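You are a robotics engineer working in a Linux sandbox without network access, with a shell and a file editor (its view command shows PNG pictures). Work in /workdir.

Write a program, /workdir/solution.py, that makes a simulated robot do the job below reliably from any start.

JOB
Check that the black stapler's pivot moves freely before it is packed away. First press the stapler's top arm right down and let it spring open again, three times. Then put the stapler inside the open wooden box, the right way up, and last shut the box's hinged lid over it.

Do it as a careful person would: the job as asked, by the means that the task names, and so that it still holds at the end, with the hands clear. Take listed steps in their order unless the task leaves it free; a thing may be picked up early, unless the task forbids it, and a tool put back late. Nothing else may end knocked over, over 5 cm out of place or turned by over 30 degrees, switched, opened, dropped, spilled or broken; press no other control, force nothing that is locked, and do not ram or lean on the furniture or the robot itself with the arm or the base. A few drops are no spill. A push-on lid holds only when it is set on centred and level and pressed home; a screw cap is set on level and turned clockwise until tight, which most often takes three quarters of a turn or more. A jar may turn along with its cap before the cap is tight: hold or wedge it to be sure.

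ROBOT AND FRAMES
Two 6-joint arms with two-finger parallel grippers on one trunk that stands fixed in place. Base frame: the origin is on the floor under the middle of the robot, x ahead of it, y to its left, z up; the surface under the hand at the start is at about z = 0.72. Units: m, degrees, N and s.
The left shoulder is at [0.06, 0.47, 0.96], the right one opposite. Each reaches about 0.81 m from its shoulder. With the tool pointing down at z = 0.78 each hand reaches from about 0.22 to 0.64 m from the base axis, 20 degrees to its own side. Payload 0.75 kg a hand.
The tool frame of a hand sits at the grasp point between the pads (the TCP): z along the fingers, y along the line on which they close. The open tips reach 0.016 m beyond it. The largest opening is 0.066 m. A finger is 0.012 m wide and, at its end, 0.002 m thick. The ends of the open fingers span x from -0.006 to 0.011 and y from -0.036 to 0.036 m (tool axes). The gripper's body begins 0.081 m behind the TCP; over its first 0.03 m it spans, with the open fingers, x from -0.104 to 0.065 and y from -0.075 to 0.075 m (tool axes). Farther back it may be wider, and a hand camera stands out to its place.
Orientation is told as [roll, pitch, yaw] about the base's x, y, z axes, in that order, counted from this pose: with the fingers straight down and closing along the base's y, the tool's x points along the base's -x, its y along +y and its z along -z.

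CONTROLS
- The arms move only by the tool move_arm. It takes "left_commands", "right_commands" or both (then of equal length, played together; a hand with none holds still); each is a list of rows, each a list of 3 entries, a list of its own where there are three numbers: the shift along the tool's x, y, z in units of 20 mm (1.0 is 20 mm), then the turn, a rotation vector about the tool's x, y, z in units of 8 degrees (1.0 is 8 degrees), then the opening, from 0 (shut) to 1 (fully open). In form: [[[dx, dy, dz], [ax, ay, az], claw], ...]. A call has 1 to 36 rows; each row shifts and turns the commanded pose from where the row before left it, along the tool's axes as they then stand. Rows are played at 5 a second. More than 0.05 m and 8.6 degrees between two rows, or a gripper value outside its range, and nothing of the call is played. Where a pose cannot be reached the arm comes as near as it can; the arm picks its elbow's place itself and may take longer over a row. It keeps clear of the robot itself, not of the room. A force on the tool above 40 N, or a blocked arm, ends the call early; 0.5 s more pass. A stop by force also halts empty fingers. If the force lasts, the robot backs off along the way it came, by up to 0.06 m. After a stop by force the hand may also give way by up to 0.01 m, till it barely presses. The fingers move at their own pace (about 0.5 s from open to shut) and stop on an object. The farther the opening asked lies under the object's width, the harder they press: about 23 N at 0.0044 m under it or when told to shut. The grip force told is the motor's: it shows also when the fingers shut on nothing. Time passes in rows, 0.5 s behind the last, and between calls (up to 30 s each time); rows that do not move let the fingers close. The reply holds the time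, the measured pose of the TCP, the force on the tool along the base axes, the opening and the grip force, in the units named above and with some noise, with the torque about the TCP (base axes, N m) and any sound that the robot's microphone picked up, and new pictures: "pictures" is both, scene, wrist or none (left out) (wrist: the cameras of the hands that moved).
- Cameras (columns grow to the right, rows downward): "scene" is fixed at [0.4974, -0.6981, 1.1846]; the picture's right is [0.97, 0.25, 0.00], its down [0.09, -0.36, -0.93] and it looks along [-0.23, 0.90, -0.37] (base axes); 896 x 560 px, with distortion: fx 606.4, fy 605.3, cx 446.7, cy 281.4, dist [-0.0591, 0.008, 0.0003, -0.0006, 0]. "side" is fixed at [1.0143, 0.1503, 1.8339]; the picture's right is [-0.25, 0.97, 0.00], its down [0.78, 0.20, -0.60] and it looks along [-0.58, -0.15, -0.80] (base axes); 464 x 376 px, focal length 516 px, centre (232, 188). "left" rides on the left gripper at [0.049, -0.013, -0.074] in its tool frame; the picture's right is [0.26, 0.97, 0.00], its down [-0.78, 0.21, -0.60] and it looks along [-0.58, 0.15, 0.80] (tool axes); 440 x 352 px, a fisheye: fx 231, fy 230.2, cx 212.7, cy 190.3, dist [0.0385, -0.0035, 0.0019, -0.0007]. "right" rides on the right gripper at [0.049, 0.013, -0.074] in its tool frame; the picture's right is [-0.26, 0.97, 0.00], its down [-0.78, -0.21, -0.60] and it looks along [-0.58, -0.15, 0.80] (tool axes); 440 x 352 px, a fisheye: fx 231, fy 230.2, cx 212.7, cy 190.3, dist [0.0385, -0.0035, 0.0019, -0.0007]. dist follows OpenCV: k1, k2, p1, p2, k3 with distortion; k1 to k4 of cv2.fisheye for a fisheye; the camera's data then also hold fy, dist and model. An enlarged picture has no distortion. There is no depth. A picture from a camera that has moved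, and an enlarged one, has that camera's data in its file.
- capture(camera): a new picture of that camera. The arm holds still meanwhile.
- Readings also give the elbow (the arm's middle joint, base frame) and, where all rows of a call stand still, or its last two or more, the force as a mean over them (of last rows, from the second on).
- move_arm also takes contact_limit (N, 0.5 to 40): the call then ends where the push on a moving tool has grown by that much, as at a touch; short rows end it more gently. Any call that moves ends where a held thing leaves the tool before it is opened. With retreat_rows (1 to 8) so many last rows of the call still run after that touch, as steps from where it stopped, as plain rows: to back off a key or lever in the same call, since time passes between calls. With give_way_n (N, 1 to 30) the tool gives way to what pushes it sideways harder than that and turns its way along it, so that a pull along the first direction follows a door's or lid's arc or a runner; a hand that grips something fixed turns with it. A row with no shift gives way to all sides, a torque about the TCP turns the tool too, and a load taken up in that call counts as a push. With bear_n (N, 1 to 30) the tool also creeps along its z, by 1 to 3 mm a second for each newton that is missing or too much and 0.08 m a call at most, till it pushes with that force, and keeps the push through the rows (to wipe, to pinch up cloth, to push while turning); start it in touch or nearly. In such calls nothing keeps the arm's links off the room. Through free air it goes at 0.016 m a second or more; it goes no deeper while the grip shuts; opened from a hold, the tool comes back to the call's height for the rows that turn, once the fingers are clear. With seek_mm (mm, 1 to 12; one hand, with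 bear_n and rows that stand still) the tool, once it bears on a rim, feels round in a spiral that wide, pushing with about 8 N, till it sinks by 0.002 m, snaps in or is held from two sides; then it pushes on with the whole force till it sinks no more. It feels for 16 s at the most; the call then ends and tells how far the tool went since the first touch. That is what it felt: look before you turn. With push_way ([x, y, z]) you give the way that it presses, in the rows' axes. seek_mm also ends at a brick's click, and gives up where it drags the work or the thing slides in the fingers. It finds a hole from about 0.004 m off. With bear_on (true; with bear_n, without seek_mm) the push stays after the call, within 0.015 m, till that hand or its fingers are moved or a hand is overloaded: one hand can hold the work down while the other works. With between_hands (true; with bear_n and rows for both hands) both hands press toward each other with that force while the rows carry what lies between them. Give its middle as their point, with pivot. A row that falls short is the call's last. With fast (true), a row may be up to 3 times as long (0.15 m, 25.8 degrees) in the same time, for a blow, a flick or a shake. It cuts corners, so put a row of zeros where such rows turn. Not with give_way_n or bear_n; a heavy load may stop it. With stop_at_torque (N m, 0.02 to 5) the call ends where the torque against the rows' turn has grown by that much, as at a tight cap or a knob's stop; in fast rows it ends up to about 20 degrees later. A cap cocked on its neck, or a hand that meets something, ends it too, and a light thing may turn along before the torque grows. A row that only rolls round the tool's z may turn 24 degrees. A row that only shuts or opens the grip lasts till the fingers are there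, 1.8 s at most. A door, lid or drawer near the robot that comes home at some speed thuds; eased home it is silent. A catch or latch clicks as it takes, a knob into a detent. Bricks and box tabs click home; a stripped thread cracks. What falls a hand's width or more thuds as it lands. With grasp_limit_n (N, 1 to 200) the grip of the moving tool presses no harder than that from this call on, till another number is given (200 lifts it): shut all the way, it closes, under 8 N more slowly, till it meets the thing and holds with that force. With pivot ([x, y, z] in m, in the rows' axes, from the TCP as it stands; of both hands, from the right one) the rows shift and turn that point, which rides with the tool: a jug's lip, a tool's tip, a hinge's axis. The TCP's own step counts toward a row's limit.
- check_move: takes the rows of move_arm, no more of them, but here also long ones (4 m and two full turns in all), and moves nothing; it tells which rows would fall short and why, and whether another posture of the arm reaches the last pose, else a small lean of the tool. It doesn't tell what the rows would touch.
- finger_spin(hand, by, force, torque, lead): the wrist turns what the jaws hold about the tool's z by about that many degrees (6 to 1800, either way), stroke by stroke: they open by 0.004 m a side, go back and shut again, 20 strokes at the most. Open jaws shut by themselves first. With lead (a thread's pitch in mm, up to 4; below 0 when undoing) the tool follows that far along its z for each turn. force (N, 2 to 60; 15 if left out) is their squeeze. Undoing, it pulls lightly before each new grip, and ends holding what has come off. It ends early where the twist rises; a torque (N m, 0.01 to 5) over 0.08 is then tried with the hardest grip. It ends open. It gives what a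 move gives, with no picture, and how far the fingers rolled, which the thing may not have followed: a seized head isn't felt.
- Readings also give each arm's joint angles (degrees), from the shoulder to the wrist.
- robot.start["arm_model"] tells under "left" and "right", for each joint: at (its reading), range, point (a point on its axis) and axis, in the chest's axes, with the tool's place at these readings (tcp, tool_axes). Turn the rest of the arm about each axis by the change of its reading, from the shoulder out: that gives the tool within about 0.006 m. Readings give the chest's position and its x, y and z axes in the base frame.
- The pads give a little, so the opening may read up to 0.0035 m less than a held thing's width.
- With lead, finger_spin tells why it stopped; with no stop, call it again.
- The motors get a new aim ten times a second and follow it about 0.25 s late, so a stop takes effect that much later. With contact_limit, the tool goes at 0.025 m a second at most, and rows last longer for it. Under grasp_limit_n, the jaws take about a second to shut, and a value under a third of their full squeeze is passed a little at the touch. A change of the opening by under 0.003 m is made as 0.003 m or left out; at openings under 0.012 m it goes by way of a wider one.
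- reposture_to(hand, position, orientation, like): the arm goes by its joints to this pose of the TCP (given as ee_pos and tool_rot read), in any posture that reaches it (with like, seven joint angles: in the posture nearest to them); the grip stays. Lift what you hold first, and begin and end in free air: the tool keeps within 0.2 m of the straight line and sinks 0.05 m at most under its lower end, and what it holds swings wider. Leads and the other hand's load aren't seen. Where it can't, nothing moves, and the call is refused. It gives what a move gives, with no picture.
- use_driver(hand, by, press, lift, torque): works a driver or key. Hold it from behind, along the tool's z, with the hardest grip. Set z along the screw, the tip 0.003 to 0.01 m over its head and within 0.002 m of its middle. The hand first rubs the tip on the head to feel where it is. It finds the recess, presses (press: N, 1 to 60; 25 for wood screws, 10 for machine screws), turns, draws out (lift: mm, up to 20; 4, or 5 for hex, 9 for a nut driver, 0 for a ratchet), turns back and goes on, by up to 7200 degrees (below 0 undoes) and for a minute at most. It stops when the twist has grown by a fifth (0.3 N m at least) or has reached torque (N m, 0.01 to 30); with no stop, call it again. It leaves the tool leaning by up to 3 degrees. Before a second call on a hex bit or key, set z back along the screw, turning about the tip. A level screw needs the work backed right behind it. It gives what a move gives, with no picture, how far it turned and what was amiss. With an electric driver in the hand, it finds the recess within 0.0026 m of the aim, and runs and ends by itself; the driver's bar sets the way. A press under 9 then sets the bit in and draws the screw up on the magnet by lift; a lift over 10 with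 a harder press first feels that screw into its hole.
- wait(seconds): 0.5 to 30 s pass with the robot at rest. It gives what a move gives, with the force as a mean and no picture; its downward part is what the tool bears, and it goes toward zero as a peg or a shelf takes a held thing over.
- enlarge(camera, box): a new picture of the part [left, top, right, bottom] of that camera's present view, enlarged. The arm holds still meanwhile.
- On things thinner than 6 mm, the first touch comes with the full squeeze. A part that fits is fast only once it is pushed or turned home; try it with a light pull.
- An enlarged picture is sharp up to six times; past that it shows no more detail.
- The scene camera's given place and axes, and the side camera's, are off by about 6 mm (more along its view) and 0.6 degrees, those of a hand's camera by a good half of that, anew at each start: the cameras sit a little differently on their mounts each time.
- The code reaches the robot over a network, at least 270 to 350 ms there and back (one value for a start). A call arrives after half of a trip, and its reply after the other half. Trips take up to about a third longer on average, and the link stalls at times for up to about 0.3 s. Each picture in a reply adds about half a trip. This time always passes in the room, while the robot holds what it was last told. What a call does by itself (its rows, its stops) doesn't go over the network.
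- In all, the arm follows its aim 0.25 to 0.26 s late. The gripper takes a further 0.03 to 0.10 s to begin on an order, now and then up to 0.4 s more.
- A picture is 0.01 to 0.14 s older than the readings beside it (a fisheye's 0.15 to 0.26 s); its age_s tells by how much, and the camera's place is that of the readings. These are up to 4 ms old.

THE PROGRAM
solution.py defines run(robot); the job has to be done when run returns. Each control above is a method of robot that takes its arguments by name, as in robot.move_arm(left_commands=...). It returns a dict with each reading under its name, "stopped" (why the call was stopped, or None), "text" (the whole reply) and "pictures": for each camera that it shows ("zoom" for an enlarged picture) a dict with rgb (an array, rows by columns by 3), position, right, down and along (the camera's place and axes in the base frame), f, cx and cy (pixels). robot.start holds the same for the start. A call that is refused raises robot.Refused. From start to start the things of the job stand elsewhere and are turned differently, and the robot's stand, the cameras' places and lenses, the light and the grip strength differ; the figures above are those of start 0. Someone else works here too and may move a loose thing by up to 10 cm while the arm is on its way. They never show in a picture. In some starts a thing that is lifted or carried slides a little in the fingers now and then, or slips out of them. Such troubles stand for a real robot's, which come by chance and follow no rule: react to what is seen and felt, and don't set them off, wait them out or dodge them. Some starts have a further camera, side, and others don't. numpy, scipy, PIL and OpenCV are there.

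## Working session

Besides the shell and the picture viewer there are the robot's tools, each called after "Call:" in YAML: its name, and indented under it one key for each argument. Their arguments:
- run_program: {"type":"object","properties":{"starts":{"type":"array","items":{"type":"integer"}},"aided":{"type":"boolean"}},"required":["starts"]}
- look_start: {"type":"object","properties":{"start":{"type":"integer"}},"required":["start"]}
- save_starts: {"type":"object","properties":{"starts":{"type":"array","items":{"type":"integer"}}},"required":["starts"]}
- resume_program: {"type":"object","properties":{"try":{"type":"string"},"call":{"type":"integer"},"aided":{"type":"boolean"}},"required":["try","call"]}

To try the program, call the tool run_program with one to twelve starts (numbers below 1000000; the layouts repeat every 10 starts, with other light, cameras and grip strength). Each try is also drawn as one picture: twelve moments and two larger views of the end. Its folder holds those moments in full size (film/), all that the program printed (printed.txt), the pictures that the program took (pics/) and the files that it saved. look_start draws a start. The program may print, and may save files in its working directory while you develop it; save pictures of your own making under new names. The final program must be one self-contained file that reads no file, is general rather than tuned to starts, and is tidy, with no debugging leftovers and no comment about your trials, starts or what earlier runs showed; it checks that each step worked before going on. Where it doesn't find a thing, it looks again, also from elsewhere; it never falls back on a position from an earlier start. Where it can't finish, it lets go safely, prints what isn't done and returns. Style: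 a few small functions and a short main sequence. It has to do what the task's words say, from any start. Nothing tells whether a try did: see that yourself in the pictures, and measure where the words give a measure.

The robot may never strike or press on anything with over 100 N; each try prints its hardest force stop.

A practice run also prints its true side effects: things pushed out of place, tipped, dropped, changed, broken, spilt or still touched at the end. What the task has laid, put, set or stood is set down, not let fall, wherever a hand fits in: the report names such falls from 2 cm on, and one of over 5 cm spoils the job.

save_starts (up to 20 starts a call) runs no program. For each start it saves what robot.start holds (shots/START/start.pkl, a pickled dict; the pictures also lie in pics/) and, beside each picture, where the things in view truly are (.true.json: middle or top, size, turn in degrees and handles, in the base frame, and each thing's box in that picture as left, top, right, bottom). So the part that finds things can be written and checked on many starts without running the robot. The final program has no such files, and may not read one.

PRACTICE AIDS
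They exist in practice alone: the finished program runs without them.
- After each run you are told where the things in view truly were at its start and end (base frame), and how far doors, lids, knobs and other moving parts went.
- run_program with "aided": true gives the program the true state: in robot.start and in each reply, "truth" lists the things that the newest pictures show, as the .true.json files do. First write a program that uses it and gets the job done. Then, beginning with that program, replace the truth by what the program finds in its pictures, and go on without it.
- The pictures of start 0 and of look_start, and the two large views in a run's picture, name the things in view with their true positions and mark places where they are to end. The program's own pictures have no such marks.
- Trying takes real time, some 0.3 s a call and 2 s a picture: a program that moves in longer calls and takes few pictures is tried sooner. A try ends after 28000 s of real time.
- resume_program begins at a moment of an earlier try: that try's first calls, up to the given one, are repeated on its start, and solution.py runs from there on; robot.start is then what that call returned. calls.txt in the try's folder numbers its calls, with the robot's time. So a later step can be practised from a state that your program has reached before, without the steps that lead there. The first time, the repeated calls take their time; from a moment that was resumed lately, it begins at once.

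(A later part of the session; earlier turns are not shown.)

```bash
cd /workdir; cat dev/p2_vision.py
```

```text
# ---------------------------------------------------------------- shapes

BLACK, ORANGE, BRIGHT, BARE = range(4)  # what marks the inner side of an outline, and bare table


def edge_points(solid, spacing=0.007):
    """Rows of point and direction along a cuboid's edges."""
    pose, half = solid
    rows = []
    for axis, corner in itertools.product(range(3), grid((-1, 1), (-1, 1))):
        count = int(2 * half[axis] / spacing)
        for along in (np.arange(count) + 0.5) / max(count, 1) * 2 - 1:
            rows.append(np.r_[place(pose, half[None] * np.insert(corner, axis, along))[0], pose[:3, axis]])
    return np.array(rows)


class Box:
    """The box stands on its origin; x points from the hinge to the front."""
    OUTER, INNER = (0.0692, 0.104), (0.0622, 0.0975)
    RIM, FLOOR = 0.067, 0.0065
    LID_LENGTH, LID_OPEN = 0.14, 104

    def __init__(self, lid_angle=LID_OPEN):
        self.lid_angle, self.outlines = lid_angle, {}
        (x, y), (inner_x, inner_y) = self.OUTER, self.INNER
        lid = cuboid((0.003, -0.1047, 0.0004), (self.LID_LENGTH, 0.1047, 0.0066), self.lid_frame(lid_angle))
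        self.lid = [lid, cuboid((0.11, -0.011, 0.008), (0.132, 0.011, 0.033), self.lid_frame(lid_angle))]
        self.body = [cuboid((-x, -y, 0), (x, y, self.FLOOR)),
                     cuboid((-x, -y, 0), (-inner_x, y, self.RIM)), cuboid((inner_x, -y, 0), (x, y, self.RIM)),
                     cuboid((-x, -y, 0), (x, -inner_y, self.RIM)), cuboid((-x, inner_y, 0), (x, y, self.RIM))]
        self.solids = self.body + self.lid
        self.hull = [cuboid((-x, -y, 0.0007), (x, y, self.RIM)), lid]
        self.edges = np.vstack([edge_points(solid) for solid in self.hull])
        self.hull.append(cuboid((-0.076, -y, 0.064), (-0.066, y, 0.073)))
        self.mouth = edge_points(cuboid((-inner_x, -inner_y, 0), (inner_x, inner_y, self.RIM)))
        self.mouth = self.mouth[self.mouth[:, 2] > self.RIM - 0.001]

    @staticmethod
    def lid_frame(degrees):
        """On the hinge; x runs along the lid and z out of its top."""
        return frame((-0.0705, 0, 0.068), (0, -degrees, 0))

    def outline(self, eye):
        """Rows of point, outward normal and cue: the silhouette, and the rim's inner edge."""
        points, tangents = self.edges[:, :3], self.edges[:, 3:]
        normals = unit(np.cross(tangents, points - eye))
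        left, right = (hidden(eye + 5 * (points + side * normals - eye), eye, self.hull) for side in (-0.0016, 0.0016))
        silhouette = np.column_stack([points, normals * np.where(left, 1, -1)[:, None], np.full(len(points), ORANGE)])
        points, tangents = self.mouth[:, :3], self.mouth[:, 3:]
        normals = unit(np.cross(tangents, points - eye))
        normals *= np.sign(np.sum(normals * np.cross(tangents, np.cross(tangents, points * (1, 1, 0))), axis=1))[:, None]
        rim = np.column_stack([points, normals, np.full(len(points), BRIGHT)])
        return np.vstack([silhouette[left != right], rim[~hidden(points, eye, self.lid)]])


class Stapler:
    """The stapler stands on its origin; x points from the nose to the hinge."""
    HINGE, TRAVEL = np.array([0.059, 0, 0.024]), 9
    # Sections of the top arm when open: x, half width, underside, top.
    ARM = np.array([(-0.067, 0.009, 0.046, 0.056), (-0.064, 0.014, 0.044, 0.058),
                    (-0.057, 0.016, 0.0425, 0.059), (-0.027, 0.0167, 0.039, 0.059),
                    (0.002, 0.0168, 0.036, 0.0566), (0.032, 0.0165, 0.033, 0.0516),
                    (0.061, 0.016, 0.0295, 0.044), (0.068, 0.0137, 0.0295, 0.0416),
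                    (0.0713, 0.009, 0.031, 0.04)])

    BALLS = np.vstack([grid(np.linspace(-0.067, 0.067, 5), (-0.011, 0.011), [0.008], [0.008]),
                       grid((-0.056, 0, 0.056), [0], [0.04], [0.018])])

    def __init__(self, pressed=0):
        self.outlines = {}
        swing = twist(np.array([0, -pressed * DEG, 0, 0, 0, 0]), self.HINGE)
        arm = [(x, side * y, z) for x, half, low, top in self.ARM for side in (-1, 1)
               for y, z in ((half - 0.003, low), (half, low + 0.003), (half, top - 0.0048),
                            (half - 0.003, top - 0.0025), (0.4 * half, top))]
        corner = [(0.064 + 0.01 * np.cos(a), 0.0078 + 0.01 * np.sin(a)) for a in np.linspace(0, np.pi / 2, 4)]
        base = [(i * x, j * y, z) for x, y in corner for i, j, z in grid((-1, 1), (-1, 1), (0.001, 0.007))]
        self.parts = [place(swing, np.array(arm)), np.array(base),
                      grid((0.043, 0.068), (-0.012, 0.012), (0.007, 0.032))]
        self.magazine = cuboid((-0.068, -0.011, 0.015), (0.044, 0.011, 0.025),
                               twist(np.array([0, (self.TRAVEL - pressed) * DEG, 0, 0, 0, 0]), self.HINGE))
        self.solids = [cuboid((-0.075, -0.019, 0), (0.075, 0.019, 0.059))]

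    def outline(self, eye):
        """Rows of point, outward normal and cue, round the black parts as eye sees them."""
        middle = np.array([0, 0, 0.03])
        axes = np.linalg.svd(unit(middle - eye)[None])[2]

        def flat(points):
            offset = (points - eye) @ axes.T
            return offset[:, 1:] / np.abs(offset[:, :1]) * np.linalg.norm(middle - eye)

        hulls = [part[cv2.convexHull(flat(part).astype(np.float32), returnPoints=False)[:, 0]]
                 for part in self.parts]
        rows = []
        for hull in hulls:
            loop = np.vstack([hull, hull[:1]])
            run = np.r_[0, np.cumsum(np.linalg.norm(np.diff(flat(loop), axis=0), axis=1))]
            at = np.arange(0, run[-1], 0.004)
            spots = np.column_stack([np.interp(at, run, column) for column in loop.T])
            normal = unit(np.cross(np.diff(loop, axis=0)[np.searchsorted(run, at, "right") - 1], spots - eye))
            normal *= np.sign(np.sum(normal * (spots - hull.mean(0)), axis=1))[:, None]
            beyond = spots + 0.002 * normal
            free = ~hidden(beyond, eye, [self.magazine])
            for other in hulls:
                polygon = flat(other).astype(np.float32)
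                free &= [cv2.pointPolygonTest(polygon, (u, v), False) < 0 for u, v in flat(beyond)]
            rows.append(np.column_stack([spots, normal, np.full(len(spots), BLACK)])[free])
        return np.vstack(rows)


BOX, SHUT_BOX = Box(), Box(0)
STAPLER, PRESSED_STAPLER = Stapler(), Stapler(Stapler.TRAVEL)


# ---------------------------------------------------------------- vision

def colour_cues(rgb):
    """Per pixel, how far from BLACK, ORANGE, BRIGHT and BARE it is (0 to 1), judged against the table."""
    red, green, blue = cv2.split(cv2.GaussianBlur(rgb.astype(np.float32), (0, 0), 0.7))
    wood = np.minimum(red, 1.25 * green) - 0.8 * blue
    wood /= max(np.percentile(wood, 90), 10)
    lit, tint = wood >= min(0.7, wood.max()), np.log((green + 6) / (blue + 6))
    hue = np.log((red + 3) / (green + 3)) - 0.17 * np.minimum(tint, np.median(tint[lit]) + 0.55)
    orange = np.clip((hue - np.percentile(hue[lit], 30)) / 0.07, 0, 1) * np.clip(5 * wood - 0.75, 0, 1)
    foreign = np.max([1 - wood, 6 * np.abs(hue - np.median(hue[lit])), 2.5 * (np.median(tint[lit]) - tint)], axis=0)
    cues = [wood / 0.75, 1 - orange, 1.5 - 1.7 * green / np.median(green[lit]), foreign]
    return np.clip(np.dstack(cues), 0, 1).astype(np.float32)


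class Picture:
    """A picture with its camera. Balls (x, y, z, radius) cover the robot; arm carries the camera."""

    def __init__(self, data, balls, arm=None):
        self.data, self.arm, self.colours = data, arm, colour_cues(data["rgb"])
        self.eye, self.axes = np.array(data["position"]), np.array([data["right"], data["down"], data["along"]])
        # The camera may be off by doubt (three turns about pivot, three shifts), and most likely is by bias.
        self.pivot, self.doubt, self.bias = self.eye, np.repeat((0.6 * DEG, 0.006), 3), np.zeros(6)
        if arm:
            correction = raised(arm.pose, arm.eye_lift) @ np.linalg.inv(arm.reading)
            self.shift(correction)
            self.pivot, self.doubt, self.bias = arm.pose[:3, 3], arm.doubt, 0.15 * untwist(correction, arm.pose[:3, 3])
        self.covered = np.zeros(data["rgb"].shape[:2], np.uint8)
        balls = balls[(balls[:, :3] - self.eye) @ self.axes[2] > balls[:, 3]]
        for u, v, ball in zip(*self.project(balls[:, :3]), balls):
            cv2.circle(self.covered, (int(u), int(v)), int(data["f"] * ball[3] / length(ball[:3] - self.eye)), 1, -1)
        self.blur = self.blurred = None

    def shift(self, correction):
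        self.eye, self.axes = place(correction, self.eye[None])[0], self.axes @ correction[:3, :3].T

    def cues(self, blur):
        if blur != self.blur:
            self.blur, self.blurred = blur, cv2.GaussianBlur(self.colours, (0, 0), blur)
            self.blurred[self.covered > 0] = np.nan
        return self.blurred

    def project(self, points):
        x, y, z = np.moveaxis(((points - self.eye) @ self.axes.T).astype(np.float32), -1, 0)
        k = [float(value) for value in self.data.get("dist", (0, 0, 0, 0))]
        radius = np.hypot(x, y) + 1e-9
        fisheye = self.data.get("model") == "fisheye"
        slope = np.arctan2(radius, z) if fisheye else np.minimum(radius / np.maximum(z, 1e-6), 2)
        square = slope ** 2
        bend = k[0] + square * (k[1] + (square * (k[2] + square * k[3]) if fisheye else 0))
        scale = slope * (1 + square * bend) / radius
        return (self.data["cx"] + self.data["f"] * x * scale,
                self.data["cy"] + self.data.get("fy", self.data["f"]) * y * scale)

    def sample(self, points, cue, blur=0.1):
        if not len(points):
            return np.zeros(points.shape[:-1])
        u, v = (np.float32(a).reshape(len(points), -1) for a in self.project(points))
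        found = cv2.remap(self.cues(blur), u, v, cv2.INTER_LINEAR, borderValue=(np.nan,) * 4)
        return np.choose(np.int8(cue), np.moveaxis(found.reshape(*points.shape[:-1], 4), -1, 0))

    def shows(self, points, solids=()):
        """Which points are in the frame, and hidden neither by the robot nor by the solids."""
        ahead = unit(points - self.eye) @ self.axes[2] > 0.5
        return ahead & np.isfinite(self.sample(points, BLACK)) & ~hidden(points, self.eye, [SHELF, *solids])

    def profiles(self, shape, pose, offsets, solids=()):
        """The shape's visible outline, its normals, and the edge strength at offsets across it."""
        outline = shape.outline(local(pose, self.eye[None])[0])
        outline = outline[self.shows(place(pose, outline[:, :3]), solids)]
        points, normals = place(pose, outline[:, :3]), outline[:, 3:6] @ pose[:3, :3].T
        gap = np.maximum(1.3 * np.linalg.norm(points - self.eye, axis=1, keepdims=True) / self.data["f"], 0.001)
        along = np.cross(normals, unit(points - self.eye)) * gap
        inner, outer = (np.mean([self.sample((points + shift * along)[:, None]
                                             + (offsets + side)[..., None] * normals[:, None], outline[:, 6:])
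                                 for shift in (-1, 0, 1)], axis=0) for side in (-gap, gap))
        return points, normals, edge_strength(inner, outer)


def edge_strength(inner, outer):
    step = np.maximum(outer - inner, 0)
    return np.nan_to_num(step ** 2 / (step ** 2 + 0.25 ** 2) * np.clip(2 - 2 * inner, 0, 1))


def rate(shape, poses, picture, gap):
    """Rough outline scores of many poses, tolerant by gap."""
    eyes = local(poses, picture.eye[None])[:, 0]
    size = 1.2 ** np.round(np.log(np.median(np.linalg.norm(eyes, axis=1))) / np.log(1.2))
    keys, index = np.unique(np.round(unit(eyes) * 6).astype(int), axis=0, return_inverse=True)
    for key in map(tuple, keys):
        if (key, size) not in shape.outlines:
            outline = np.vstack([shape.outline(unit(np.array(key) + 0.01) * size), np.zeros(7)])
            shape.outlines[key, size] = outline[np.linspace(0, len(outline) - 2, 64).astype(int)]
    table = np.array([shape.outlines[tuple(key), size] for key in keys])
    blur = round(max(0.1, 0.3 * gap * picture.data["f"] / size), 1)
    scores = []
    for start in range(0, len(poses), 1000):
        some, outline = poses[start:start + 1000], table[index.ravel()[start:start + 1000]]
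        inner, outer = (picture.sample(place(some, outline[..., :3] + side * outline[..., 3:6]), outline[..., 6], blur)
                        for side in (-gap, gap))
        scores.append(edge_strength(inner, outer).mean(1))
    return np.concatenate(scores)


def jitter(poses, doubt, centres):
    """The poses, each turned about its centre and shifted at random."""
    noise = RANDOM.normal(size=(len(poses), 6)) * doubt
    return twist(noise, centres) @ poses


def sift(shape, poses, picture, count):
    """Climbs from many poses to the few distinct ones that suit the picture best."""
    for gap, keep in ((0.008, 150), (0.005, 100), (0.003, 60), (0.002, 40)):
        best = poses[np.argsort(-rate(shape, poses, picture, gap))[:keep]]
        copies = np.repeat(best, 12, axis=0)
        middles = copies[:, :3, 3] + (0, 0, 0.04)
        poses = np.vstack([best, jitter(copies, gap * np.array([*picture.doubt[:2] * 40, 4, 0.4, 0.4, 0.1]), middles)])
    found = []
    while len(best) and len(found) < count:
        found.append(best[0])
        best = best[np.linalg.norm((best - best[0])[:, :3] * (0.07, 0, 0, 1), axis=(1, 2)) > 0.008]
    return found


class Match:
    """A shape's pose, fitted near a guess, along with each camera's own error.

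    doubt is how far off the guess may be (three turns, three shifts); solids may hide the shape.
    """

    def __init__(self, shape, guess, pictures, doubt, solids=()):
        self.shape, self.guess, self.pictures, self.solids = shape, guess, pictures, solids
        self.prior = np.concatenate([doubt] + [picture.doubt for picture in pictures]) ** -2.0
        self.bias = np.array([np.zeros(6)] + [picture.bias for picture in pictures])
        self.state = self.bias.copy()
        for index, picture in enumerate(pictures):
            poses = jitter(jitter(np.tile(guess, (1500, 1, 1)), doubt, guess[:3, 3]), picture.doubt, picture.pivot)
            error = sift(shape, poses, picture, 1)[0] @ np.linalg.inv(guess)
            self.state[index + 1] = untwist(error, picture.pivot)
        for width in (0.008, 0.006, 0.005, 0.004, 0.003):
            self.improve(width)
        self.pose = twist(self.state[0], guess[:3, 3]) @ guess
        strengths = [picture.profiles(shape, self.as_seen(index), np.array([-0.0007, 0, 0.0007]), solids)[2].max(1)
                     for index, picture in enumerate(pictures)]
        self.counts = np.array([len(strength) for strength in strengths])
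        self.scores = np.array([strength.sum() for strength in strengths]) / (self.counts + 5)
        self.score = self.scores @ self.counts / (self.counts.sum() + 1)
        self.evidence = np.sum((self.scores - 0.3) * self.counts) - 0.3 * np.sum(self.prior * self.surprise ** 2)

    @property
    def surprise(self):
        return (self.state - self.bias).ravel()

    @property
    def convincing(self):
        in_shade = self.pose[2, 3] > TABLE + Box.FLOOR / 2  # on the box's floor, outlines are faint
        return self.counts.sum() > 45 and self.score > (0.25 if in_shade else 0.5)

    def as_seen(self, index):
        """The pose where that picture's stated camera sees the shape."""
        return (twist(self.state[index + 1], self.pictures[index].pivot)
                @ twist(self.state[0], self.guess[:3, 3]) @ self.guess)

    def improve(self, width):
        offsets = np.linspace(-width, width, 25)
        slopes, strengths = [], []
        for index, picture in enumerate(self.pictures):
            points, normals, strength = picture.profiles(self.shape, self.as_seen(index), offsets, self.solids)
            slope = np.zeros((len(points), len(self.state), 6))
            for slot, centre in ((0, self.guess[:3, 3]), (index + 1, picture.pivot)):
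                slope[:, slot] = np.hstack([np.cross(points - centre, normals), normals])
            slopes.append(slope.reshape(len(points), self.state.size))
            strengths.append(strength ** 3)
        slope, strength, step = np.vstack(slopes), np.vstack(strengths), np.zeros(self.state.size)
        for spread in width * np.array([0.6, 0.5, 0.4, 0.35, 0.3, 0.3]):
            votes = strength * np.exp(-0.5 * ((offsets - (slope @ step)[:, None]) / spread) ** 2) + 1e-9
            target, weight = votes @ offsets / votes.sum(1), votes.max(1) / (votes.max(1) + 0.1) / spread ** 2
            step = np.linalg.solve(slope.T * weight @ slope + np.diag(self.prior),
                                   slope.T * weight @ target - self.prior * self.surprise)
        self.state += step.reshape(-1, 6)


def upright(pose):
    """The pose, set level on the table or on the box's floor."""
    height = TABLE + Box.FLOOR * (pose[2, 3] > TABLE + Box.FLOOR / 2)
    return frame((*pose[:2, 3], height), (0, 0, np.arctan2(pose[1, 0], pose[0, 0]) / DEG))


def apart(pose, other):
    """How far apart two poses put a thing of the stapler's length."""
    return length(place(pose, np.eye(3) * 0.075) - place(other, np.eye(3) * 0.075)).max(-1)


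def guesses(shape, pictures, spots, solids, known):
    """Poses near the spots, other than the known ones, at which some picture seems to show the shape standing."""
    found = []
    for picture in pictures:
        seen = spots[picture.shows(spots + 0.05 * UP, solids)]
        if len(seen):
            poses = frame(seen[:, None], grid([0], [0], range(0, 360, 12))).reshape(-1, 4, 4)
            for pose in map(upright, sift(shape, poses, picture, 3)):
                if all(apart(pose, other) > 0.017 for other in known + found):
                    found.append(pose)
    return found
```

```bash
cd /workdir; cat dev/p3_arm.py
```

```text
# ---------------------------------------------------------------- arms

class Arm:
    """One arm: what it can reach, and moves to true poses in spite of its soft joints."""
    LINK, HAND, SPAN = 0.303, 0.2, 0.594
    SAG = 0.022  # how far a rising hand trails its command
    BUMP = 12  # a push from below that the joints' friction does not explain

    def __init__(self, robot, side):
        self.robot, self.side = robot, side
        self.shoulder = np.array([0.06, 0.47 if side == "left" else -0.47, 0.96])
        self.error = np.zeros(6)  # true pose against read pose, in the wrist's axes
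        self.eye_lift = 0  # how much higher than stated the hand's camera seems to sit
        self.doubt = np.repeat((3 * DEG, 0.005), 3)
        self.read(robot.start)
        self.command, self.opening = self.reading, OPEN
        self.load = None  # pose of the held stapler in the tool frame

    def read(self, reply):
        self.reading = frame(reply[self.side + "_ee_pos"], reply[self.side + "_tool_rot"]) @ DOWN
        self.width, self.push = reply[self.side + "_grip_width"], reply[self.side + "_ft_force"][2]

    def posture(self, position, pointing):
        """Elbow, wrist, and the tool's axes when the wrist is not rolled."""
        wrist = position - self.HAND * pointing
        out = wrist - self.shoulder
        bend = np.sqrt(np.maximum(self.LINK ** 2 - length(out) ** 2 / 4, 0))
        elbow = self.shoulder + out / 2 + bend[..., None] * unit(np.cross(out, np.cross(UP, out)))
        across = unit(np.cross(wrist - elbow, pointing))
        return elbow, wrist, np.stack([np.cross(across, pointing), across, pointing], -1)

    def axes(self, poses):
        return self.posture(poses[..., :3, 3], poses[..., :3, 2])[2]

    def roll(self, poses):
        turn = self.axes(poses).swapaxes(-1, -2) @ poses[..., :3, :3]
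        return np.arctan2(turn[..., 1, 0], turn[..., 0, 0]) / DEG

    def corrected(self, poses, sign=1):
        """The true poses for read ones; with sign -1, the other way round."""
        motion = sign * self.error.reshape(2, 3) @ self.axes(poses).swapaxes(-1, -2)
        return twist(motion.reshape(poses.shape[:-2] + (6,)), poses[..., :3, 3]) @ poses

    @property
    def pose(self):
        return self.corrected(self.reading)

    @property
    def lag(self):
        """How far the command is ahead of the hand."""
        return untwist(self.command @ np.linalg.inv(self.reading), self.reading[:3, 3])

    def learn(self, seen_error):
        """Takes in that the hand's camera saw things turned and shifted by that much.

        The readings tell the hand's height better than a picture does, so that part is laid to the camera.
        """
        self.error -= (np.r_[seen_error[:5], 0].reshape(2, 3) @ self.axes(self.reading)).ravel()
        self.eye_lift -= seen_error[5]
        self.doubt = np.maximum(0.6 * self.doubt, np.repeat((1.5 * DEG, 0.003), 3))

    def balls(self, poses, opening, load=None):
        """Centres and radii of balls that fill hand, load and arm at these poses."""
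        hand = hand_balls(opening)
        if load is not None:
            hand = np.vstack([hand, np.column_stack([place(load, Stapler.BALLS[:, :3]), Stapler.BALLS[:, 3]])])
        elbow, wrist, _ = self.posture(poses[..., :3, 3], poses[..., :3, 2])
        links = [end + np.linspace(0.2, 1, 6)[:, None] * (elbow[..., None, :] - end)
                 for end in (wrist[..., None, :], self.shoulder)]
        return np.concatenate([place(poses, hand[:, :3]), *links], -2), np.r_[hand[:, 3], [0.035] * 12]

    def strain(self, poses):
        """How near the poses lie to the joints' limits; over 1 is too near."""
        poses = self.corrected(poses, -1)
        elbow, wrist, axes = self.posture(poses[..., :3, 3], poses[..., :3, 2])
        span, sideways = length(wrist - self.shoulder), unit(np.cross(UP, wrist - self.shoulder))
        pitch = angle(unit(wrist - elbow), poses[..., :3, 2])
        degrees = np.min([pitch - 15, 121 - pitch, 95 - angle(sideways, axes[..., 1]),
                          166 - np.abs(self.roll(poses))], axis=0)
        return np.exp((span - self.SPAN) / 0.011) + np.exp((0.22 - span) / 0.02) + np.exp(-degrees / 4)

    def risk(self, poses, solids, opening=OPEN, load=None, skip=0, room=0.007):
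        """Strain, plus how near the hand (from ball skip on) comes to things; over 1 is too near."""
        centres, radii = self.balls(poses, opening, load)
        gaps = distance(centres[..., skip:-6, :], [SHELF, *solids]) - radii[skip:-6]
        body = slice(FINGER_BALLS, len(hand_balls(opening)))
        headroom = centres[..., body, 2] - radii[body] - CLUTTER
        return self.strain(poses) + np.exp((room - np.minimum(gaps.min(-1), headroom.min(-1))) / 0.008)

    def way(self, knots, goal, count):
        """Poses along straight legs through the knots; the hand leans out to keep the elbow bent."""
        ends = np.array([self.pose, goal])
        run = np.r_[0, np.cumsum(length(np.diff(knots, axis=0)) + 1e-6)]
        steps = np.linspace(0, run[-1], count)
        position = np.column_stack([np.interp(steps, run, column) for column in knots.T])
        blend = np.interp(steps, run[[1, -2]], (0, 1))
        pointing = unit(ends[0, :3, 2] + blend[:, None] * (ends[1] - ends[0])[:3, 2])
        spans = length(ends[:, :3, 3] - self.HAND * ends[:, :3, 2] - self.shoulder)
        limit = np.maximum(np.maximum(spans[0] - 0.2 * steps, spans[1] - 0.2 * steps[::-1]), self.SPAN - 0.045)
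        for _ in range(12):
            out = position - self.HAND * pointing - self.shoulder
            pointing = unit(position - self.shoulder - unit(out) * np.minimum(length(out), limit)[:, None])
        poses = frame(position, np.outer(np.interp(blend, (0, 1), self.roll(ends)), UP))
        poses[:, :3, :3] = self.posture(position, pointing)[2] @ poses[:, :3, :3]
        return poses

    def route(self, goal, solids):
        """The knots of a short way that keeps well clear of the solids and ends going down."""
        start, end = self.pose[:3, 3], goal[:3, 3]
        aside, best = unit(np.cross(UP, end - start)), (np.inf, None)
        for height, detour in grid((0, 0.88, 0.92, 0.97, 1.02, 1.06), (0, -0.06, 0.06, -0.13, 0.13, -0.2, 0.2)):
            first, last = (np.r_[point[:2], max(point[2], height)] for point in (start, end + 0.015 * UP))
            for share in (0.5,) if detour == 0 else (0.25, 0.5, 0.75):
                knots = np.array([start, first, first + share * (last - first) + detour * aside, last, end])
                cost = length(np.diff(knots, axis=0)).sum()
                if cost < best[0]:
                    risks = self.risk(self.way(knots, goal, 30), solids, self.width, self.load, room=0.022)
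                    cost += np.maximum(risks - np.linspace(risks[0], risks[-1], 30), 0).max() + 0.3 * risks.mean()
                    best = min(best, (cost, knots), key=lambda entry: entry[0])
        return best[1]

    def play(self, poses, openings, step=0.03):
        """Commands the poses in turn, in rows no longer than step; tells why the arm was stopped, if it was."""
        rows = []
        for pose, opening in zip(poses, np.broadcast_to(openings, len(poses))):
            turn = Rotation.from_matrix(self.command[:3, :3].T @ pose[:3, :3]).as_rotvec()
            shift = local(self.command, pose[None, :3, 3])[0]
            count = int(max(length(shift) / step, length(turn) / (8 * DEG))) + 1
            rows += [[(Rotation.from_rotvec(-turn * index / count).apply(shift) / count / 0.02).tolist(),
                      (turn / count / (8 * DEG)).tolist(), float(opening / OPEN)] for index in range(count)]
            self.command, self.opening = pose, opening
        for first in range(0, len(rows), 36):
            reply = self.robot.move_arm(**{self.side + "_commands": rows[first:first + 36]}, pictures="none")
            self.read(reply)
            if reply["stopped"]:
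                self.command = self.reading
                return reply["stopped"]
        return None

    def move(self, poses, opening=None, step=0.012, lead=np.zeros(6), touching=False):
        """Goes through true poses, with the commands ahead of them by lead."""
        aims = [twist(lead, pose[:3, 3]) @ self.corrected(pose, -1) for pose in poses]
        reason = self.play(aims, self.opening if opening is None else opening, step)
        if self.load is not None and self.width < 0.02:
            self.load = None
            raise Trouble("the stapler slipped out of the fingers")
        if reason:
            raise Trouble(f"the {self.side} arm was stopped: {reason}")
        if self.push > self.BUMP and not touching:
            raise Trouble(f"the {self.side} hand met something")

    def settle(self, goal, within=0.003, touching=False):
        """Goes to a goal close by, down in short steps, and makes up for what the hand falls short."""
        for _ in range(4 + int(max((self.pose - goal)[2, 3], 0) / 0.013)):
            off = (self.pose - goal)[:3, 3]
            if length(off * (1, 1, 1 if off[2] > 0 else 0.5)) < within and apart(self.pose, goal) < 3 * within:
                return
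            lead = self.lag * (off[2] * self.lag[5] < 2e-5)
            self.move([raised(goal, max(off[2] - 0.013, 0))], lead=lead, touching=touching)

    def feel(self, goal, depth, force, hard=False):
        """Creeps down, to depth under the goal at most, till the push has grown by force; tells whether it has.

        With hard, it goes on till the hand also stands still.
        """
        lead, free = self.lag, max(self.push, 4)
        for height in np.arange((self.pose - goal)[2, 3] - 0.0035, -depth - 0.025, -0.0035):
            before = self.pose[2, 3]
            self.move([raised(goal, height)], lead=lead, touching=True)
            if self.push > free + force and not (hard and self.pose[2, 3] < before - 0.0015):
                return True
            if self.pose[2, 3] < goal[2, 3] - depth:
                break
        return False

    def lift(self, height):
        self.move([raised(self.pose, height + self.SAG)])

    def travel(self, goal, solids, opening=None):
        """Goes through free air to about the goal."""
        knots, step = self.route(goal, solids), 0.03 if self.load is None else 0.02
        turn = np.ptp(self.roll(np.array([self.pose, goal])))
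        poses = self.way(knots, goal, int(length(np.diff(knots, axis=0)).sum() / step + turn / 8) + 3)
        poses[1:, 2, 3] += np.where(np.diff(poses[:, 2, 3]) > 0.002, self.SAG, 0.01)
        self.move([*poses[1:-1], goal], opening, 0.04)

    def grip(self, opening):
        self.play([self.command] * 2, opening)
```

```bash
cd /workdir; cat dev/p4_plan.py
```

```text
# ---------------------------------------------------------------- plans

HOVER = 0.085  # how far above its goal the hand stops to look
WIDE, LET_GO = 0.058, 0.045  # the openings that go down over the stapler, and that free it
SAFE = 3  # the highest risk that a plan may run


def placed(solids, pose):
    return [(pose @ solid, half) for solid, half in solids]


def cheapest(options, costs, risks):
    """(cost, option) for the best of the options; the cost is infinite where none is safe."""
    totals = np.where(risks < SAFE, costs + risks, np.inf)
    return totals.min(), options[totals.argmin()]


def column_risk(arm, poses, solids, opening):
    """The risk of coming straight down to the poses from the height of a look."""
    column = np.array([raised(poses, height) for height in (0, HOVER / 2, HOVER)])
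    risks = arm.strain(column).max(0)
    near = risks < SAFE
    risks[near] = arm.risk(column[:, near], solids, opening).max(0)
    return risks


def plan_press(arm, stapler_pose, solids):
    """(cost, hand pose in the stapler's frame) for the fingertips on the front of its top arm."""
    pitch, yaw = grid(range(-35, 36, 5), range(0, 360, 15)).T
    poses = frame((-0.046, 0, 0.059), np.column_stack([0 * pitch, pitch, yaw])) @ DOWN
    poses = poses @ frame(np.column_stack([np.clip(pitch / 3000, -0.005, 0.005) - 0.002, 0 * pitch, 0 * pitch - 0.016]))
    costs = 0.1 * (pitch / 30) ** 2 + 0.5 * np.sin(yaw * DEG) ** 2 + apart(stapler_pose @ poses, arm.pose) / 2
    risks = np.maximum(column_risk(arm, stapler_pose @ poses, solids, OPEN),
                       arm.risk(raised(stapler_pose @ poses, -0.02), solids, 0.01))
    return cheapest(poses, costs, risks)


def grips(places=(-0.015, 0, 0.015), leans=(0,)):
    """Hand poses at those places along the stapler's top arm, in its frame, and how awkward each is."""
    along, lean, pitch, flip = grid(places, leans, range(-35, 36, 5), (0, 180)).T
    poses = frame(np.outer(along, (1, 0, -0.12)) + (0, 0, 0.045), np.column_stack([lean, pitch, 0 * lean]))
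    return poses @ frame(turn=np.outer(flip, UP)) @ DOWN, 0.1 * (pitch / 30) ** 2 + 10 * abs(along) + 0.04 * abs(lean)


def plan_grip(arm, stapler_pose, box_pose, *choices):
    """(cost, grip) for getting hold of the stapler, whatever comes after."""
    poses, costs = grips(*choices)
    return cheapest(poses, costs, column_risk(arm, stapler_pose @ poses, placed(BOX.solids, box_pose), WIDE))


def plan_berth(arm, box_pose, grip):
    """(cost, the stapler's pose in the box's frame) for putting it in with that grip."""
    x, y, tilt, yaw, flip = grid((0, 0.01, 0.02), (-0.008, 0, 0.008), (-7, 0, 7), range(-16, 17, 8), (-90, 90)).T
    poses = frame(np.column_stack([x, y, Box.FLOOR + 0.001 * np.abs(tilt)]), np.column_stack([0 * x, tilt, yaw + flip]))
    gaps = distance(place(poses, Stapler.BALLS[:, :3]), BOX.body[1:]) - Stapler.BALLS[:, 3]
    return cheapest(poses, np.exp((0.007 - gaps.min(1)) / 0.008) + 0.04 * np.abs(tilt),
                    column_risk(arm, box_pose @ poses @ grip, placed(BOX.solids, box_pose), LET_GO))


def plan_pick(arm, stapler_pose, box_pose):
    """(cost, grip) for taking the stapler, if possible so that it can go straight into the box."""
    poses, costs = grips()
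    risks = column_risk(arm, stapler_pose @ poses, placed(BOX.solids, box_pose), WIDE)
    best = np.argsort(costs + risks)[:60]
    onward = [min(plan_berth(arm, box_pose, poses[index])[0], SAFE) if risks[index] < SAFE else 0 for index in best]
    return cheapest(poses[best], costs[best] + onward + apart(stapler_pose @ poses[best], arm.pose) / 2, risks[best])


def onward_costs(spots, box_pose, arms):
    """What it would cost one of the arms to take the stapler from each of these poses to the box."""
    solids, costs = placed(BOX.solids, box_pose), np.full(len(spots), 3.0 * SAFE)
    for arm, grip in itertools.product(arms, grips([0])[0]):
        berth_cost = min(plan_berth(arm, box_pose, grip)[0], SAFE)
        costs = np.minimum(costs, berth_cost + 2 * column_risk(arm, spots @ grip, solids, WIDE))
    return costs


def plan_drag(arm, stapler_pose, box_pose, taken, arms):
    """(cost, shift) for sliding the gripped stapler into the open, clear of the taken points."""
    bearing, far = grid(range(0, 360, 15), (0.05, 0.08, 0.11, 0.14)).T
    ways = frame(np.linspace(0.2, 1, 5)[:, None, None] * frame(turn=np.outer(bearing, UP))[:, :3, 0] * far[:, None])
    taken = taken[distance(taken, placed(STAPLER.solids, stapler_pose)) > 0.02]
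    solid, half = STAPLER.solids[0]
    crowd = [np.sum(distance(taken, [(way @ stapler_pose @ solid, half)]).min(0) < 0.01) for way in ways.swapaxes(0, 1)]
    costs = 0.05 * np.array(crowd) + 5 * far + onward_costs(ways[-1] @ stapler_pose, box_pose, arms)
    risks = arm.risk(ways @ arm.pose, placed(BOX.solids, box_pose), arm.width, np.linalg.inv(arm.pose) @ stapler_pose)
    return cheapest(ways[-1], costs, risks.max(0))


def plan_rest(arm, box_pose, taken, arms):
    """(cost, pose) for standing the held stapler on the table, clear of the taken points."""
    spots = frame(grid(np.arange(0.25, 0.6, 0.04), np.arange(-0.4, 0.4, 0.04), [TABLE])[:, None],
                  grid([0], [0], range(0, 360, 20))).reshape(-1, 4, 4)
    spots = spots[[distance(taken, placed(STAPLER.solids, spot)).min() > 0.03 for spot in spots]]
    if not len(spots):
        return np.inf, None
    hands = spots @ np.linalg.inv(arm.load)
    return cheapest(spots, onward_costs(spots, box_pose, arms) + apart(hands, arm.pose),
                    column_risk(arm, hands, placed(BOX.solids, box_pose), LET_GO))


LID_ANGLES = np.array([104, 90, 75, 60, 45, 30, 20, 12, 5])
LID_OPENINGS = np.interp(LID_ANGLES, (18, 50, 80, 104), (OPEN, 0.04, 0.04, OPEN))


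def lid_sweeps():
    """Ways in the box's frame that take the lid's edge between the fingers from open to shut.

    Each has two poses that lead in, one for each of LID_ANGLES, and one that slides the finger out.
    """
    along, first, last, slant, flip = grid((-0.075, -0.045, 0.045, 0.075), (-10, 5, 20, 32), (20, 35, 50, 62),
                                           range(-45, 46, 15), (-90, 90)).T[..., None]
    lean = last + (first - last) * LID_ANGLES / Box.LID_OPEN
    hand = frame(turn=np.stack(np.broadcast_arrays(slant, lean, 0), -1)) @ frame(turn=flip[..., None] * UP) @ DOWN
    skew = (lean + LID_ANGLES - 90) * DEG
    tip = np.broadcast_arrays(0.12 - LID_OPENINGS * np.maximum(np.sin(skew), 0), along,
                              -LID_OPENINGS / 2 * np.cos(skew) * LID_ANGLES / Box.LID_OPEN)
    lids = np.array([Box.lid_frame(degrees) for degrees in LID_ANGLES])
    forward = hand[..., :3, 1] * np.sign(hand[..., :1, 1])
    hand[..., :3, 3] = (place(lids, np.stack(tip, -1)[..., None, :])[..., 0, :]
                        - forward * LID_OPENINGS[:, None] / 2 - 0.016 * hand[..., :3, 2])
    back = unit(UP - hand[:, :1, :3, 2])
    sweeps = np.concatenate([frame(back * [[0.06], [0.03]]) @ hand[:, :1], hand, frame((0.04, 0, 0.008)) @ hand[:, -1:]], 1)
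    return sweeps, (0.1 * (slant / 30) ** 2 + 0.2 * ((last - 60) / 20) ** 2 + 0.05 * ((first - 5) / 20) ** 2
                    + 0.05 * (along / 0.075) ** 2)[:, 0]


def plan_lid(arm, box_pose):
    """(cost, sweep in the box's frame) for shutting the lid."""
    sweeps, costs = lid_sweeps()
    best = np.argsort(costs + arm.strain(box_pose @ sweeps).max(1))[:200]
    poses, lids = box_pose @ sweeps[best], box_pose @ np.array([Box(degrees).lid[0][0] for degrees in LID_ANGLES])
    risks = np.maximum(
        arm.risk(poses[:, :3], placed(BOX.solids, box_pose), room=0).max(1),
        arm.risk(poses[:, 2:-1], placed(BOX.body, box_pose) + [(lids, BOX.lid[0][1])], skip=FINGER_BALLS).max(1))
    return cheapest(sweeps[best], costs[best], risks)


def plan_view(arm, point, solids, facing=None):
    """(cost, pose) for a look at the point through the hand's camera; low and square to facing, if given."""
    bearing, away = grid(range(0, 360, 20), (0.08, 0.13, 0.18)).T
    poses = (frame((*point[:2], 1.0 if facing is None else 0.93), np.outer(bearing, UP))
             @ frame(np.outer(away, (-1, 0, 0)), (0, -12, 0)) @ DOWN)
    costs = np.array([2.0 * hidden(point[None], eye, [SHELF, *solids])[0] for eye in place(poses, HAND_EYE)[:, 0]])
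    if facing is not None:
        costs += np.abs(poses[:, :3, 0] @ facing) - 3 * away
    return cheapest(poses, costs, arm.risk(poses, solids, load=arm.load, room=0.025))
```

```bash
cd /workdir; cat dev/p5_job.py
```

```text
# ---------------------------------------------------------------- the work cell

STANDING = np.array([1e-4, 1e-4, 4 * DEG, 0.012, 0.012, 1e-4])  # doubt about a standing thing's pose
HELD = np.repeat((6 * DEG, 0.007), 3)
HALF_TURN = frame(turn=(0, 0, 180))


class Thing:
    def __init__(self, name, shape):
        self.name, self.pose = name, None
        self.shape, self.shapes = shape, [shape]  # as last seen, and as it may now be

    @property
    def solids(self):
        return [] if self.pose is None else placed(self.shape.solids, self.pose)


class Cell:
    """The robot, and what it knows of box and stapler."""

    def __init__(self, robot):
        self.robot = robot
        self.arms = [Arm(robot, side) for side in ("left", "right")]
        self.fixed = [camera for camera in ("scene", "side") if camera in robot.start["pictures"]]
        self.box, self.stapler = Thing("box", BOX), Thing("stapler", STAPLER)
        self.surveyed, self.presses, self.set_down, self.packed = False, 0, True, False

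    @property
    def holder(self):
        return next((arm for arm in self.arms if arm.load is not None), None)

    def obstacles(self, thing=None):
        """The solids of all that stands on the table, but for that thing."""
        things = [self.box] if self.holder or self.packed else [self.box, self.stapler]
        return [solid for other in things if other is not thing for solid in other.solids]

    def picture(self, camera):
        carrier, cover = None, []
        for arm in self.arms:
            centres, radii = arm.balls(arm.pose, arm.width)
            if camera == arm.side:
                carrier = arm
                cover.append(np.column_stack([centres, radii + 0.004])[:FINGER_BALLS])
            else:
                cover.append(np.column_stack([centres, radii + 0.012]))
        return Picture(self.robot.capture(camera=camera)["pictures"][camera], np.vstack(cover), carrier)

    def pictures(self, *arms):
        return [self.picture(camera) for camera in self.fixed + [arm.side for arm in arms]]

    def accept(self, thing, match):
        """Takes over the thing's pose, and what it tells about the cameras."""
        thing.shape, thing.pose = match.shape, match.pose
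        for picture, error, count, score in zip(match.pictures, match.state[1:], match.counts, match.scores):
            if count > 40 and score > 0.5:
                picture.shift(np.linalg.inv(twist(error, picture.pivot)))
                picture.doubt, picture.bias = 0.3 * picture.doubt, np.zeros(6)
                if picture.arm:
                    picture.arm.learn(error)

    def spots(self, thing, reach):
        """Points on the table or the box's floor, within reach of where the thing was last."""
        spots = grid(np.arange(0.18, 0.85, 0.012), np.arange(-0.6, 0.6, 0.012), [TABLE])
        if thing.pose is not None:
            spots = spots[length((spots - thing.pose[:3, 3])[:, :2]) < reach]
        if thing is self.stapler:
            spots[distance(spots + 0.003 * UP, self.box.solids) < 0, 2] += Box.FLOOR
            spots = spots[distance(spots + 0.02 * UP, self.box.solids) > 0.01]
        return spots

    def find(self, thing, pictures, reach=0.14):
        """Finds the thing within reach of where it was last; tells whether it did."""
        solids = placed(STAPLER.solids, self.holder.pose @ self.holder.load) if self.holder else self.obstacles(thing)
        last = [] if thing.pose is None else [upright(thing.pose)]
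        matches = [Match(shape, pose, pictures, STANDING, solids) for shape in thing.shapes for pose in last]
        if not any(match.convincing and match.score > 0.63 for match in matches):
            matches += [Match(shape, pose, pictures, STANDING, solids) for shape in thing.shapes
                        for pose in guesses(shape, pictures, self.spots(thing, reach), solids, last)]
        matches = [match for match in matches if match.convincing]
        if matches:
            self.accept(thing, max(matches, key=lambda match: match.evidence + sum(
                6 * match.pose[:3, 0] @ pose[:3, 0] for pose in last)))
        return bool(matches)

    def taken(self, pictures):
        """The points at table height that are not seen to be bare table."""
        points = grid(np.arange(0.1, 0.75, 0.012), np.arange(-0.55, 0.55, 0.012), [TABLE])
        bare = np.any([picture.shows(points, self.obstacles()) & (picture.sample(points, BARE) < 0.6)
                       for picture in pictures], axis=0)
        return points[~bare | (distance(points, self.obstacles()) < 0.01)]

    def park(self, arm):
        """Takes the hand up and to its own side, out of the fixed cameras' way."""
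        goals = frame(grid((0.2, 0.3), arm.shoulder[1] * np.array([0.6, 0.85, 1.2, 1.4]), [1.06])) @ DOWN
        middle = np.mean([thing.pose[:3, 3] for thing in (self.box, self.stapler) if thing.pose is not None]
                         or [(0.45, 0, TABLE)], axis=0)
        sight = np.vstack([np.linspace(self.robot.start["pictures"][camera]["position"], middle, 30)
                           for camera in self.fixed])
        clear = length(arm.balls(goals, OPEN)[0][:, :, None] - sight).min((1, 2))
        costs = arm.strain(goals) - np.minimum(clear, 0.2) + 0.1 * length(goals[:, :3, 3] - arm.pose[:3, 3])
        if apart(arm.pose, goals[costs.argmin()]) > 0.06:
            arm.travel(goals[costs.argmin()], self.obstacles())

    def choose(self, plan, arms=None):
        """The arm with the cheapest plan, and that plan; the other arm makes room."""
        (cost, best), arm = min(((plan(arm), arm) for arm in arms or self.arms), key=lambda entry: entry[0][0])
        if cost == np.inf:
            raise Trouble("there is no room or reach for it")
        for other in self.arms:
            if other is not arm:
                self.park(other)
        return arm, best

    def view(self, point, facing=None):
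        """Pictures from all cameras, after a free hand has gone to look at the point."""
        arm, pose = self.choose(lambda arm: plan_view(arm, point + 0.05 * UP, self.box.solids, facing),
                                [arm for arm in self.arms if arm.load is None])
        arm.travel(pose, self.obstacles(), OPEN)
        return self.pictures(arm)

    def search(self, thing, pictures):
        """Finds the thing anywhere on the table, if need be by looking from elsewhere."""
        points = [] if thing.pose is None else [thing.pose[:3, 3]]
        points += list(grid((0.33, 0.55), (0.25, 0, -0.25), [TABLE]))
        while not self.find(thing, pictures, 1.5):
            if not points:
                raise Impasse(f"the {thing.name} is not to be found")
            with contextlib.suppress(Trouble):
                pictures = self.view(points.pop(0))
        return pictures

    def find_nose(self, pictures):
        """Makes sure which end of the stapler is its nose."""
        for second_look in (False, True):
            pose = self.stapler.pose
            ends = [Match(STAPLER, pose @ turn, pictures, STANDING, self.box.solids) for turn in (np.eye(4), HALF_TURN)]
            self.accept(self.stapler, max(ends, key=lambda match: match.evidence))
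            if second_look or abs(ends[0].evidence - ends[1].evidence) > 20:
                return
            pictures = self.view(pose[:3, 3], pose[:3, 0])

    def survey(self):
        """Takes the hands out of the way, and finds box and stapler anew."""
        self.withdraw()
        pictures = self.search(self.box, self.pictures())
        if not (self.holder or self.packed):
            self.find_nose(self.search(self.stapler, pictures))
        self.surveyed = True

    def confirm(self, arm, thing):
        """Looks whether the thing is where it was thought to be; gives the pictures."""
        before, pictures = thing.pose, self.pictures(arm)
        if not self.find(thing, pictures):
            raise Trouble(f"the {thing.name} is not to be seen")
        if apart(before, thing.pose) > 0.02:
            raise Shifted(f"the {thing.name} is not where it was")
        return pictures

    def hover(self, arm, thing, relative):
        """Brings the hand to a pose in the thing's frame, and looks."""
        arm.travel(thing.pose @ relative, self.obstacles(), OPEN if arm.load is None else None)
        return self.confirm(arm, thing)

    def close_in(self, arm, relative, height):
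        """Brings the hand to that height over a pose in the stapler's frame, looking on the way and at the end."""
        if apart(arm.pose, raised(self.stapler.pose @ relative, HOVER)) > 0.02:
            self.hover(arm, self.stapler, raised(relative, HOVER))
        arm.settle(raised(self.stapler.pose @ relative, height))
        self.confirm(arm, self.stapler)

    def withdraw(self):
        """Lifts the hands off whatever they were at, and parks them."""
        for arm in self.arms:
            if arm.pose[2, 3] < 0.85:
                if arm.load is None:
                    arm.grip(max(arm.opening, LET_GO))
                arm.lift(0.87 - arm.pose[2, 3])
            self.park(arm)


# ---------------------------------------------------------------- the job

def press_once(arm, touch):
    """Pushes the top arm down till it stands hard, and lifts the fingers off it."""
    arm.grip(0.01)
    arm.settle(raised(touch, 0.008))
    went_down = arm.feel(touch, 0.034, 11, hard=True) and (arm.pose - touch)[2, 3] < -0.007
    arm.lift(0.04)
    if not went_down:
        raise Trouble("the stapler's arm was not felt to go right down")


def test_pivot(cell):
    stapler, box = cell.stapler, cell.box
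    while cell.presses < 3:
        arm, touch = cell.choose(lambda arm: plan_press(arm, stapler.pose, box.solids))
        cell.close_in(arm, touch, 0.016)
        press_once(arm, stapler.pose @ touch)
        pictures = cell.hover(arm, stapler, raised(touch, HOVER))
        sprung, stuck = (Match(shape, stapler.pose, pictures, STANDING, box.solids).evidence
                         for shape in (STAPLER, PRESSED_STAPLER))
        if stuck > sprung + 10:
            raise Impasse("the stapler's arm does not spring open")
        cell.presses += 1


def check_load(cell, arm, pictures):
    """Measures how the stapler now sits in the fingers."""
    match = Match(STAPLER, arm.pose @ arm.load, pictures, HELD, cell.box.solids)
    if match.score > 0.4:
        cell.accept(cell.stapler, match)
        arm.load = np.linalg.inv(arm.pose) @ match.pose


def take_hold(cell, arm, grip):
    stapler = cell.stapler
    cell.close_in(arm, grip, 0.045)
    arm.grip(WIDE)
    arm.settle(stapler.pose @ grip)
    arm.grip(0)
    if not (0.025 < arm.width < 0.042 and cell.find(stapler, cell.pictures(arm))
            and apart(arm.pose, stapler.pose @ grip) < 0.025):
        raise Trouble("the fingers did not close on the stapler as planned")


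def release(cell, arm, pose):
    """Leaves the stapler standing at that pose."""
    arm.load, cell.stapler.pose, cell.set_down = None, pose, True
    arm.grip(LET_GO)
    arm.lift(HOVER)
    arm.grip(OPEN)


def drag_out(cell):
    """Takes the stapler by an end and slides it into the open, where it stands too near the box to be lifted."""
    stapler, box = cell.stapler, cell.box
    arm, grip = cell.choose(lambda arm: plan_grip(arm, stapler.pose, box.pose, (-0.055, 0.055), (-25, -12, 0, 12, 25)))
    overview = cell.pictures(arm)
    take_hold(cell, arm, grip)
    taken = cell.taken(overview + cell.pictures(arm))
    _, shift = cell.choose(lambda arm: plan_drag(arm, stapler.pose, box.pose, taken, cell.arms), [arm])
    arm.move([shift @ raised(arm.pose, 0.01)], step=0.006)
    release(cell, arm, shift @ stapler.pose)
    if not cell.find(stapler, cell.pictures(arm)):
        raise Trouble("the stapler is not to be seen")


def pick_up(cell):
    arm, grip = cell.choose(lambda arm: plan_pick(arm, cell.stapler.pose, cell.box.pose))
    take_hold(cell, arm, grip)
    arm.load, cell.set_down = np.linalg.inv(arm.pose) @ cell.stapler.pose, False
    arm.lift(HOVER)
    check_load(cell, arm, cell.pictures(arm))


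def put_down(cell, arm, target):
    """Lowers the held stapler till it stands at the target, without squeezing it shut, and lets go."""
    goal = target @ np.linalg.inv(arm.load)
    arm.settle(raised(goal, HOVER - 0.01), 0.004)
    arm.settle(raised(goal, 0.02))
    arm.feel(goal, 0.002, 3.5)
    release(cell, arm, target)


def put_on_table(cell):
    taken = cell.taken(cell.pictures(cell.holder))
    arm, spot = cell.choose(lambda arm: plan_rest(arm, cell.box.pose, taken, cell.arms), [cell.holder])
    arm.travel(raised(spot @ np.linalg.inv(arm.load), HOVER), cell.obstacles())
    check_load(cell, arm, cell.pictures(arm))
    put_down(cell, arm, spot)


def put_in_box(cell):
    def plan(arm):
        return plan_berth(arm, cell.box.pose, np.linalg.inv(arm.load))

    if plan(cell.holder)[0] == np.inf:
        return put_on_table(cell)
    arm, berth = cell.choose(plan, [cell.holder])
    check_load(cell, arm, cell.hover(arm, cell.box, raised(berth @ np.linalg.inv(arm.load), HOVER)))
    put_down(cell, arm, cell.box.pose @ cell.choose(plan, [arm])[1])
    pictures = cell.pictures(arm)
    if not (cell.find(cell.box, pictures) and cell.find(cell.stapler, pictures)):
        raise Trouble("the stapler is not seen to stand in the box")


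def pack_stapler(cell):
    """Brings the stapler into the box; if it has fallen in, it is set down anew where the hand has room."""
    stapler, box = cell.stapler, cell.box
    for _ in range(8):
        if cell.holder:
            put_in_box(cell)
            continue
        inside = np.all(np.abs(local(box.pose, place(stapler.pose, Stapler.BALLS[:, :3]))[:, :2]) < Box.INNER)
        cramped = all(plan_grip(arm, stapler.pose, box.pose)[0] == np.inf for arm in cell.arms)
        if inside and (cell.set_down or cramped):
            cell.packed = True
            return
        if cramped:
            drag_out(cell)
        else:
            pick_up(cell)
    raise Impasse("the stapler cannot be brought into the box")


def shut_lid(cell):
    box = cell.box
    if box.shape is SHUT_BOX:
        return
    arm, sweep = cell.choose(lambda arm: plan_lid(arm, box.pose))
    cell.hover(arm, box, sweep[0])
    sweep = box.pose @ sweep
    arm.settle(sweep[0], 0.005)
    box.shapes = [BOX, SHUT_BOX]
    arm.move(sweep[1:-3], [OPEN, *LID_OPENINGS[:-2]], 0.007)
    arm.settle(sweep[-3], touching=True)
    arm.move(sweep[-2:], step=0.004, lead=arm.lag, touching=True)
    arm.lift(0.06)
    cell.park(arm)
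    if not cell.find(box, cell.pictures()) or box.shape is BOX:
        raise Trouble("the lid is not seen to be shut")


def attempt(cell, step):
    """Does a step, looking round and trying again after trouble; tells whether it got done."""
    for _ in range(12):
        try:
            if not cell.surveyed:
                cell.survey()
            step(cell)
            return True
        except (Trouble, Impasse, cell.robot.Refused) as trouble:
            print(f"{step.__name__}: {trouble}")
            cell.surveyed = isinstance(trouble, Shifted)
            if isinstance(trouble, Impasse):
                break
    return False


def let_go(cell):
    """Sets down what is held, and takes the hands away."""
    for step in [put_on_table] * bool(cell.holder) + [Cell.withdraw]:
        with contextlib.suppress(Trouble, cell.robot.Refused):
            step(cell)


def run(robot):
    cell = Cell(robot)
    steps = {test_pivot: "press the stapler three times", pack_stapler: "put it in the box", shut_lid: "shut the lid"}
    for index, step in enumerate(steps):
        if not attempt(cell, step):
            let_go(cell)
            print("Not done:", "; ".join(list(steps.values())[index:]))
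            return
```

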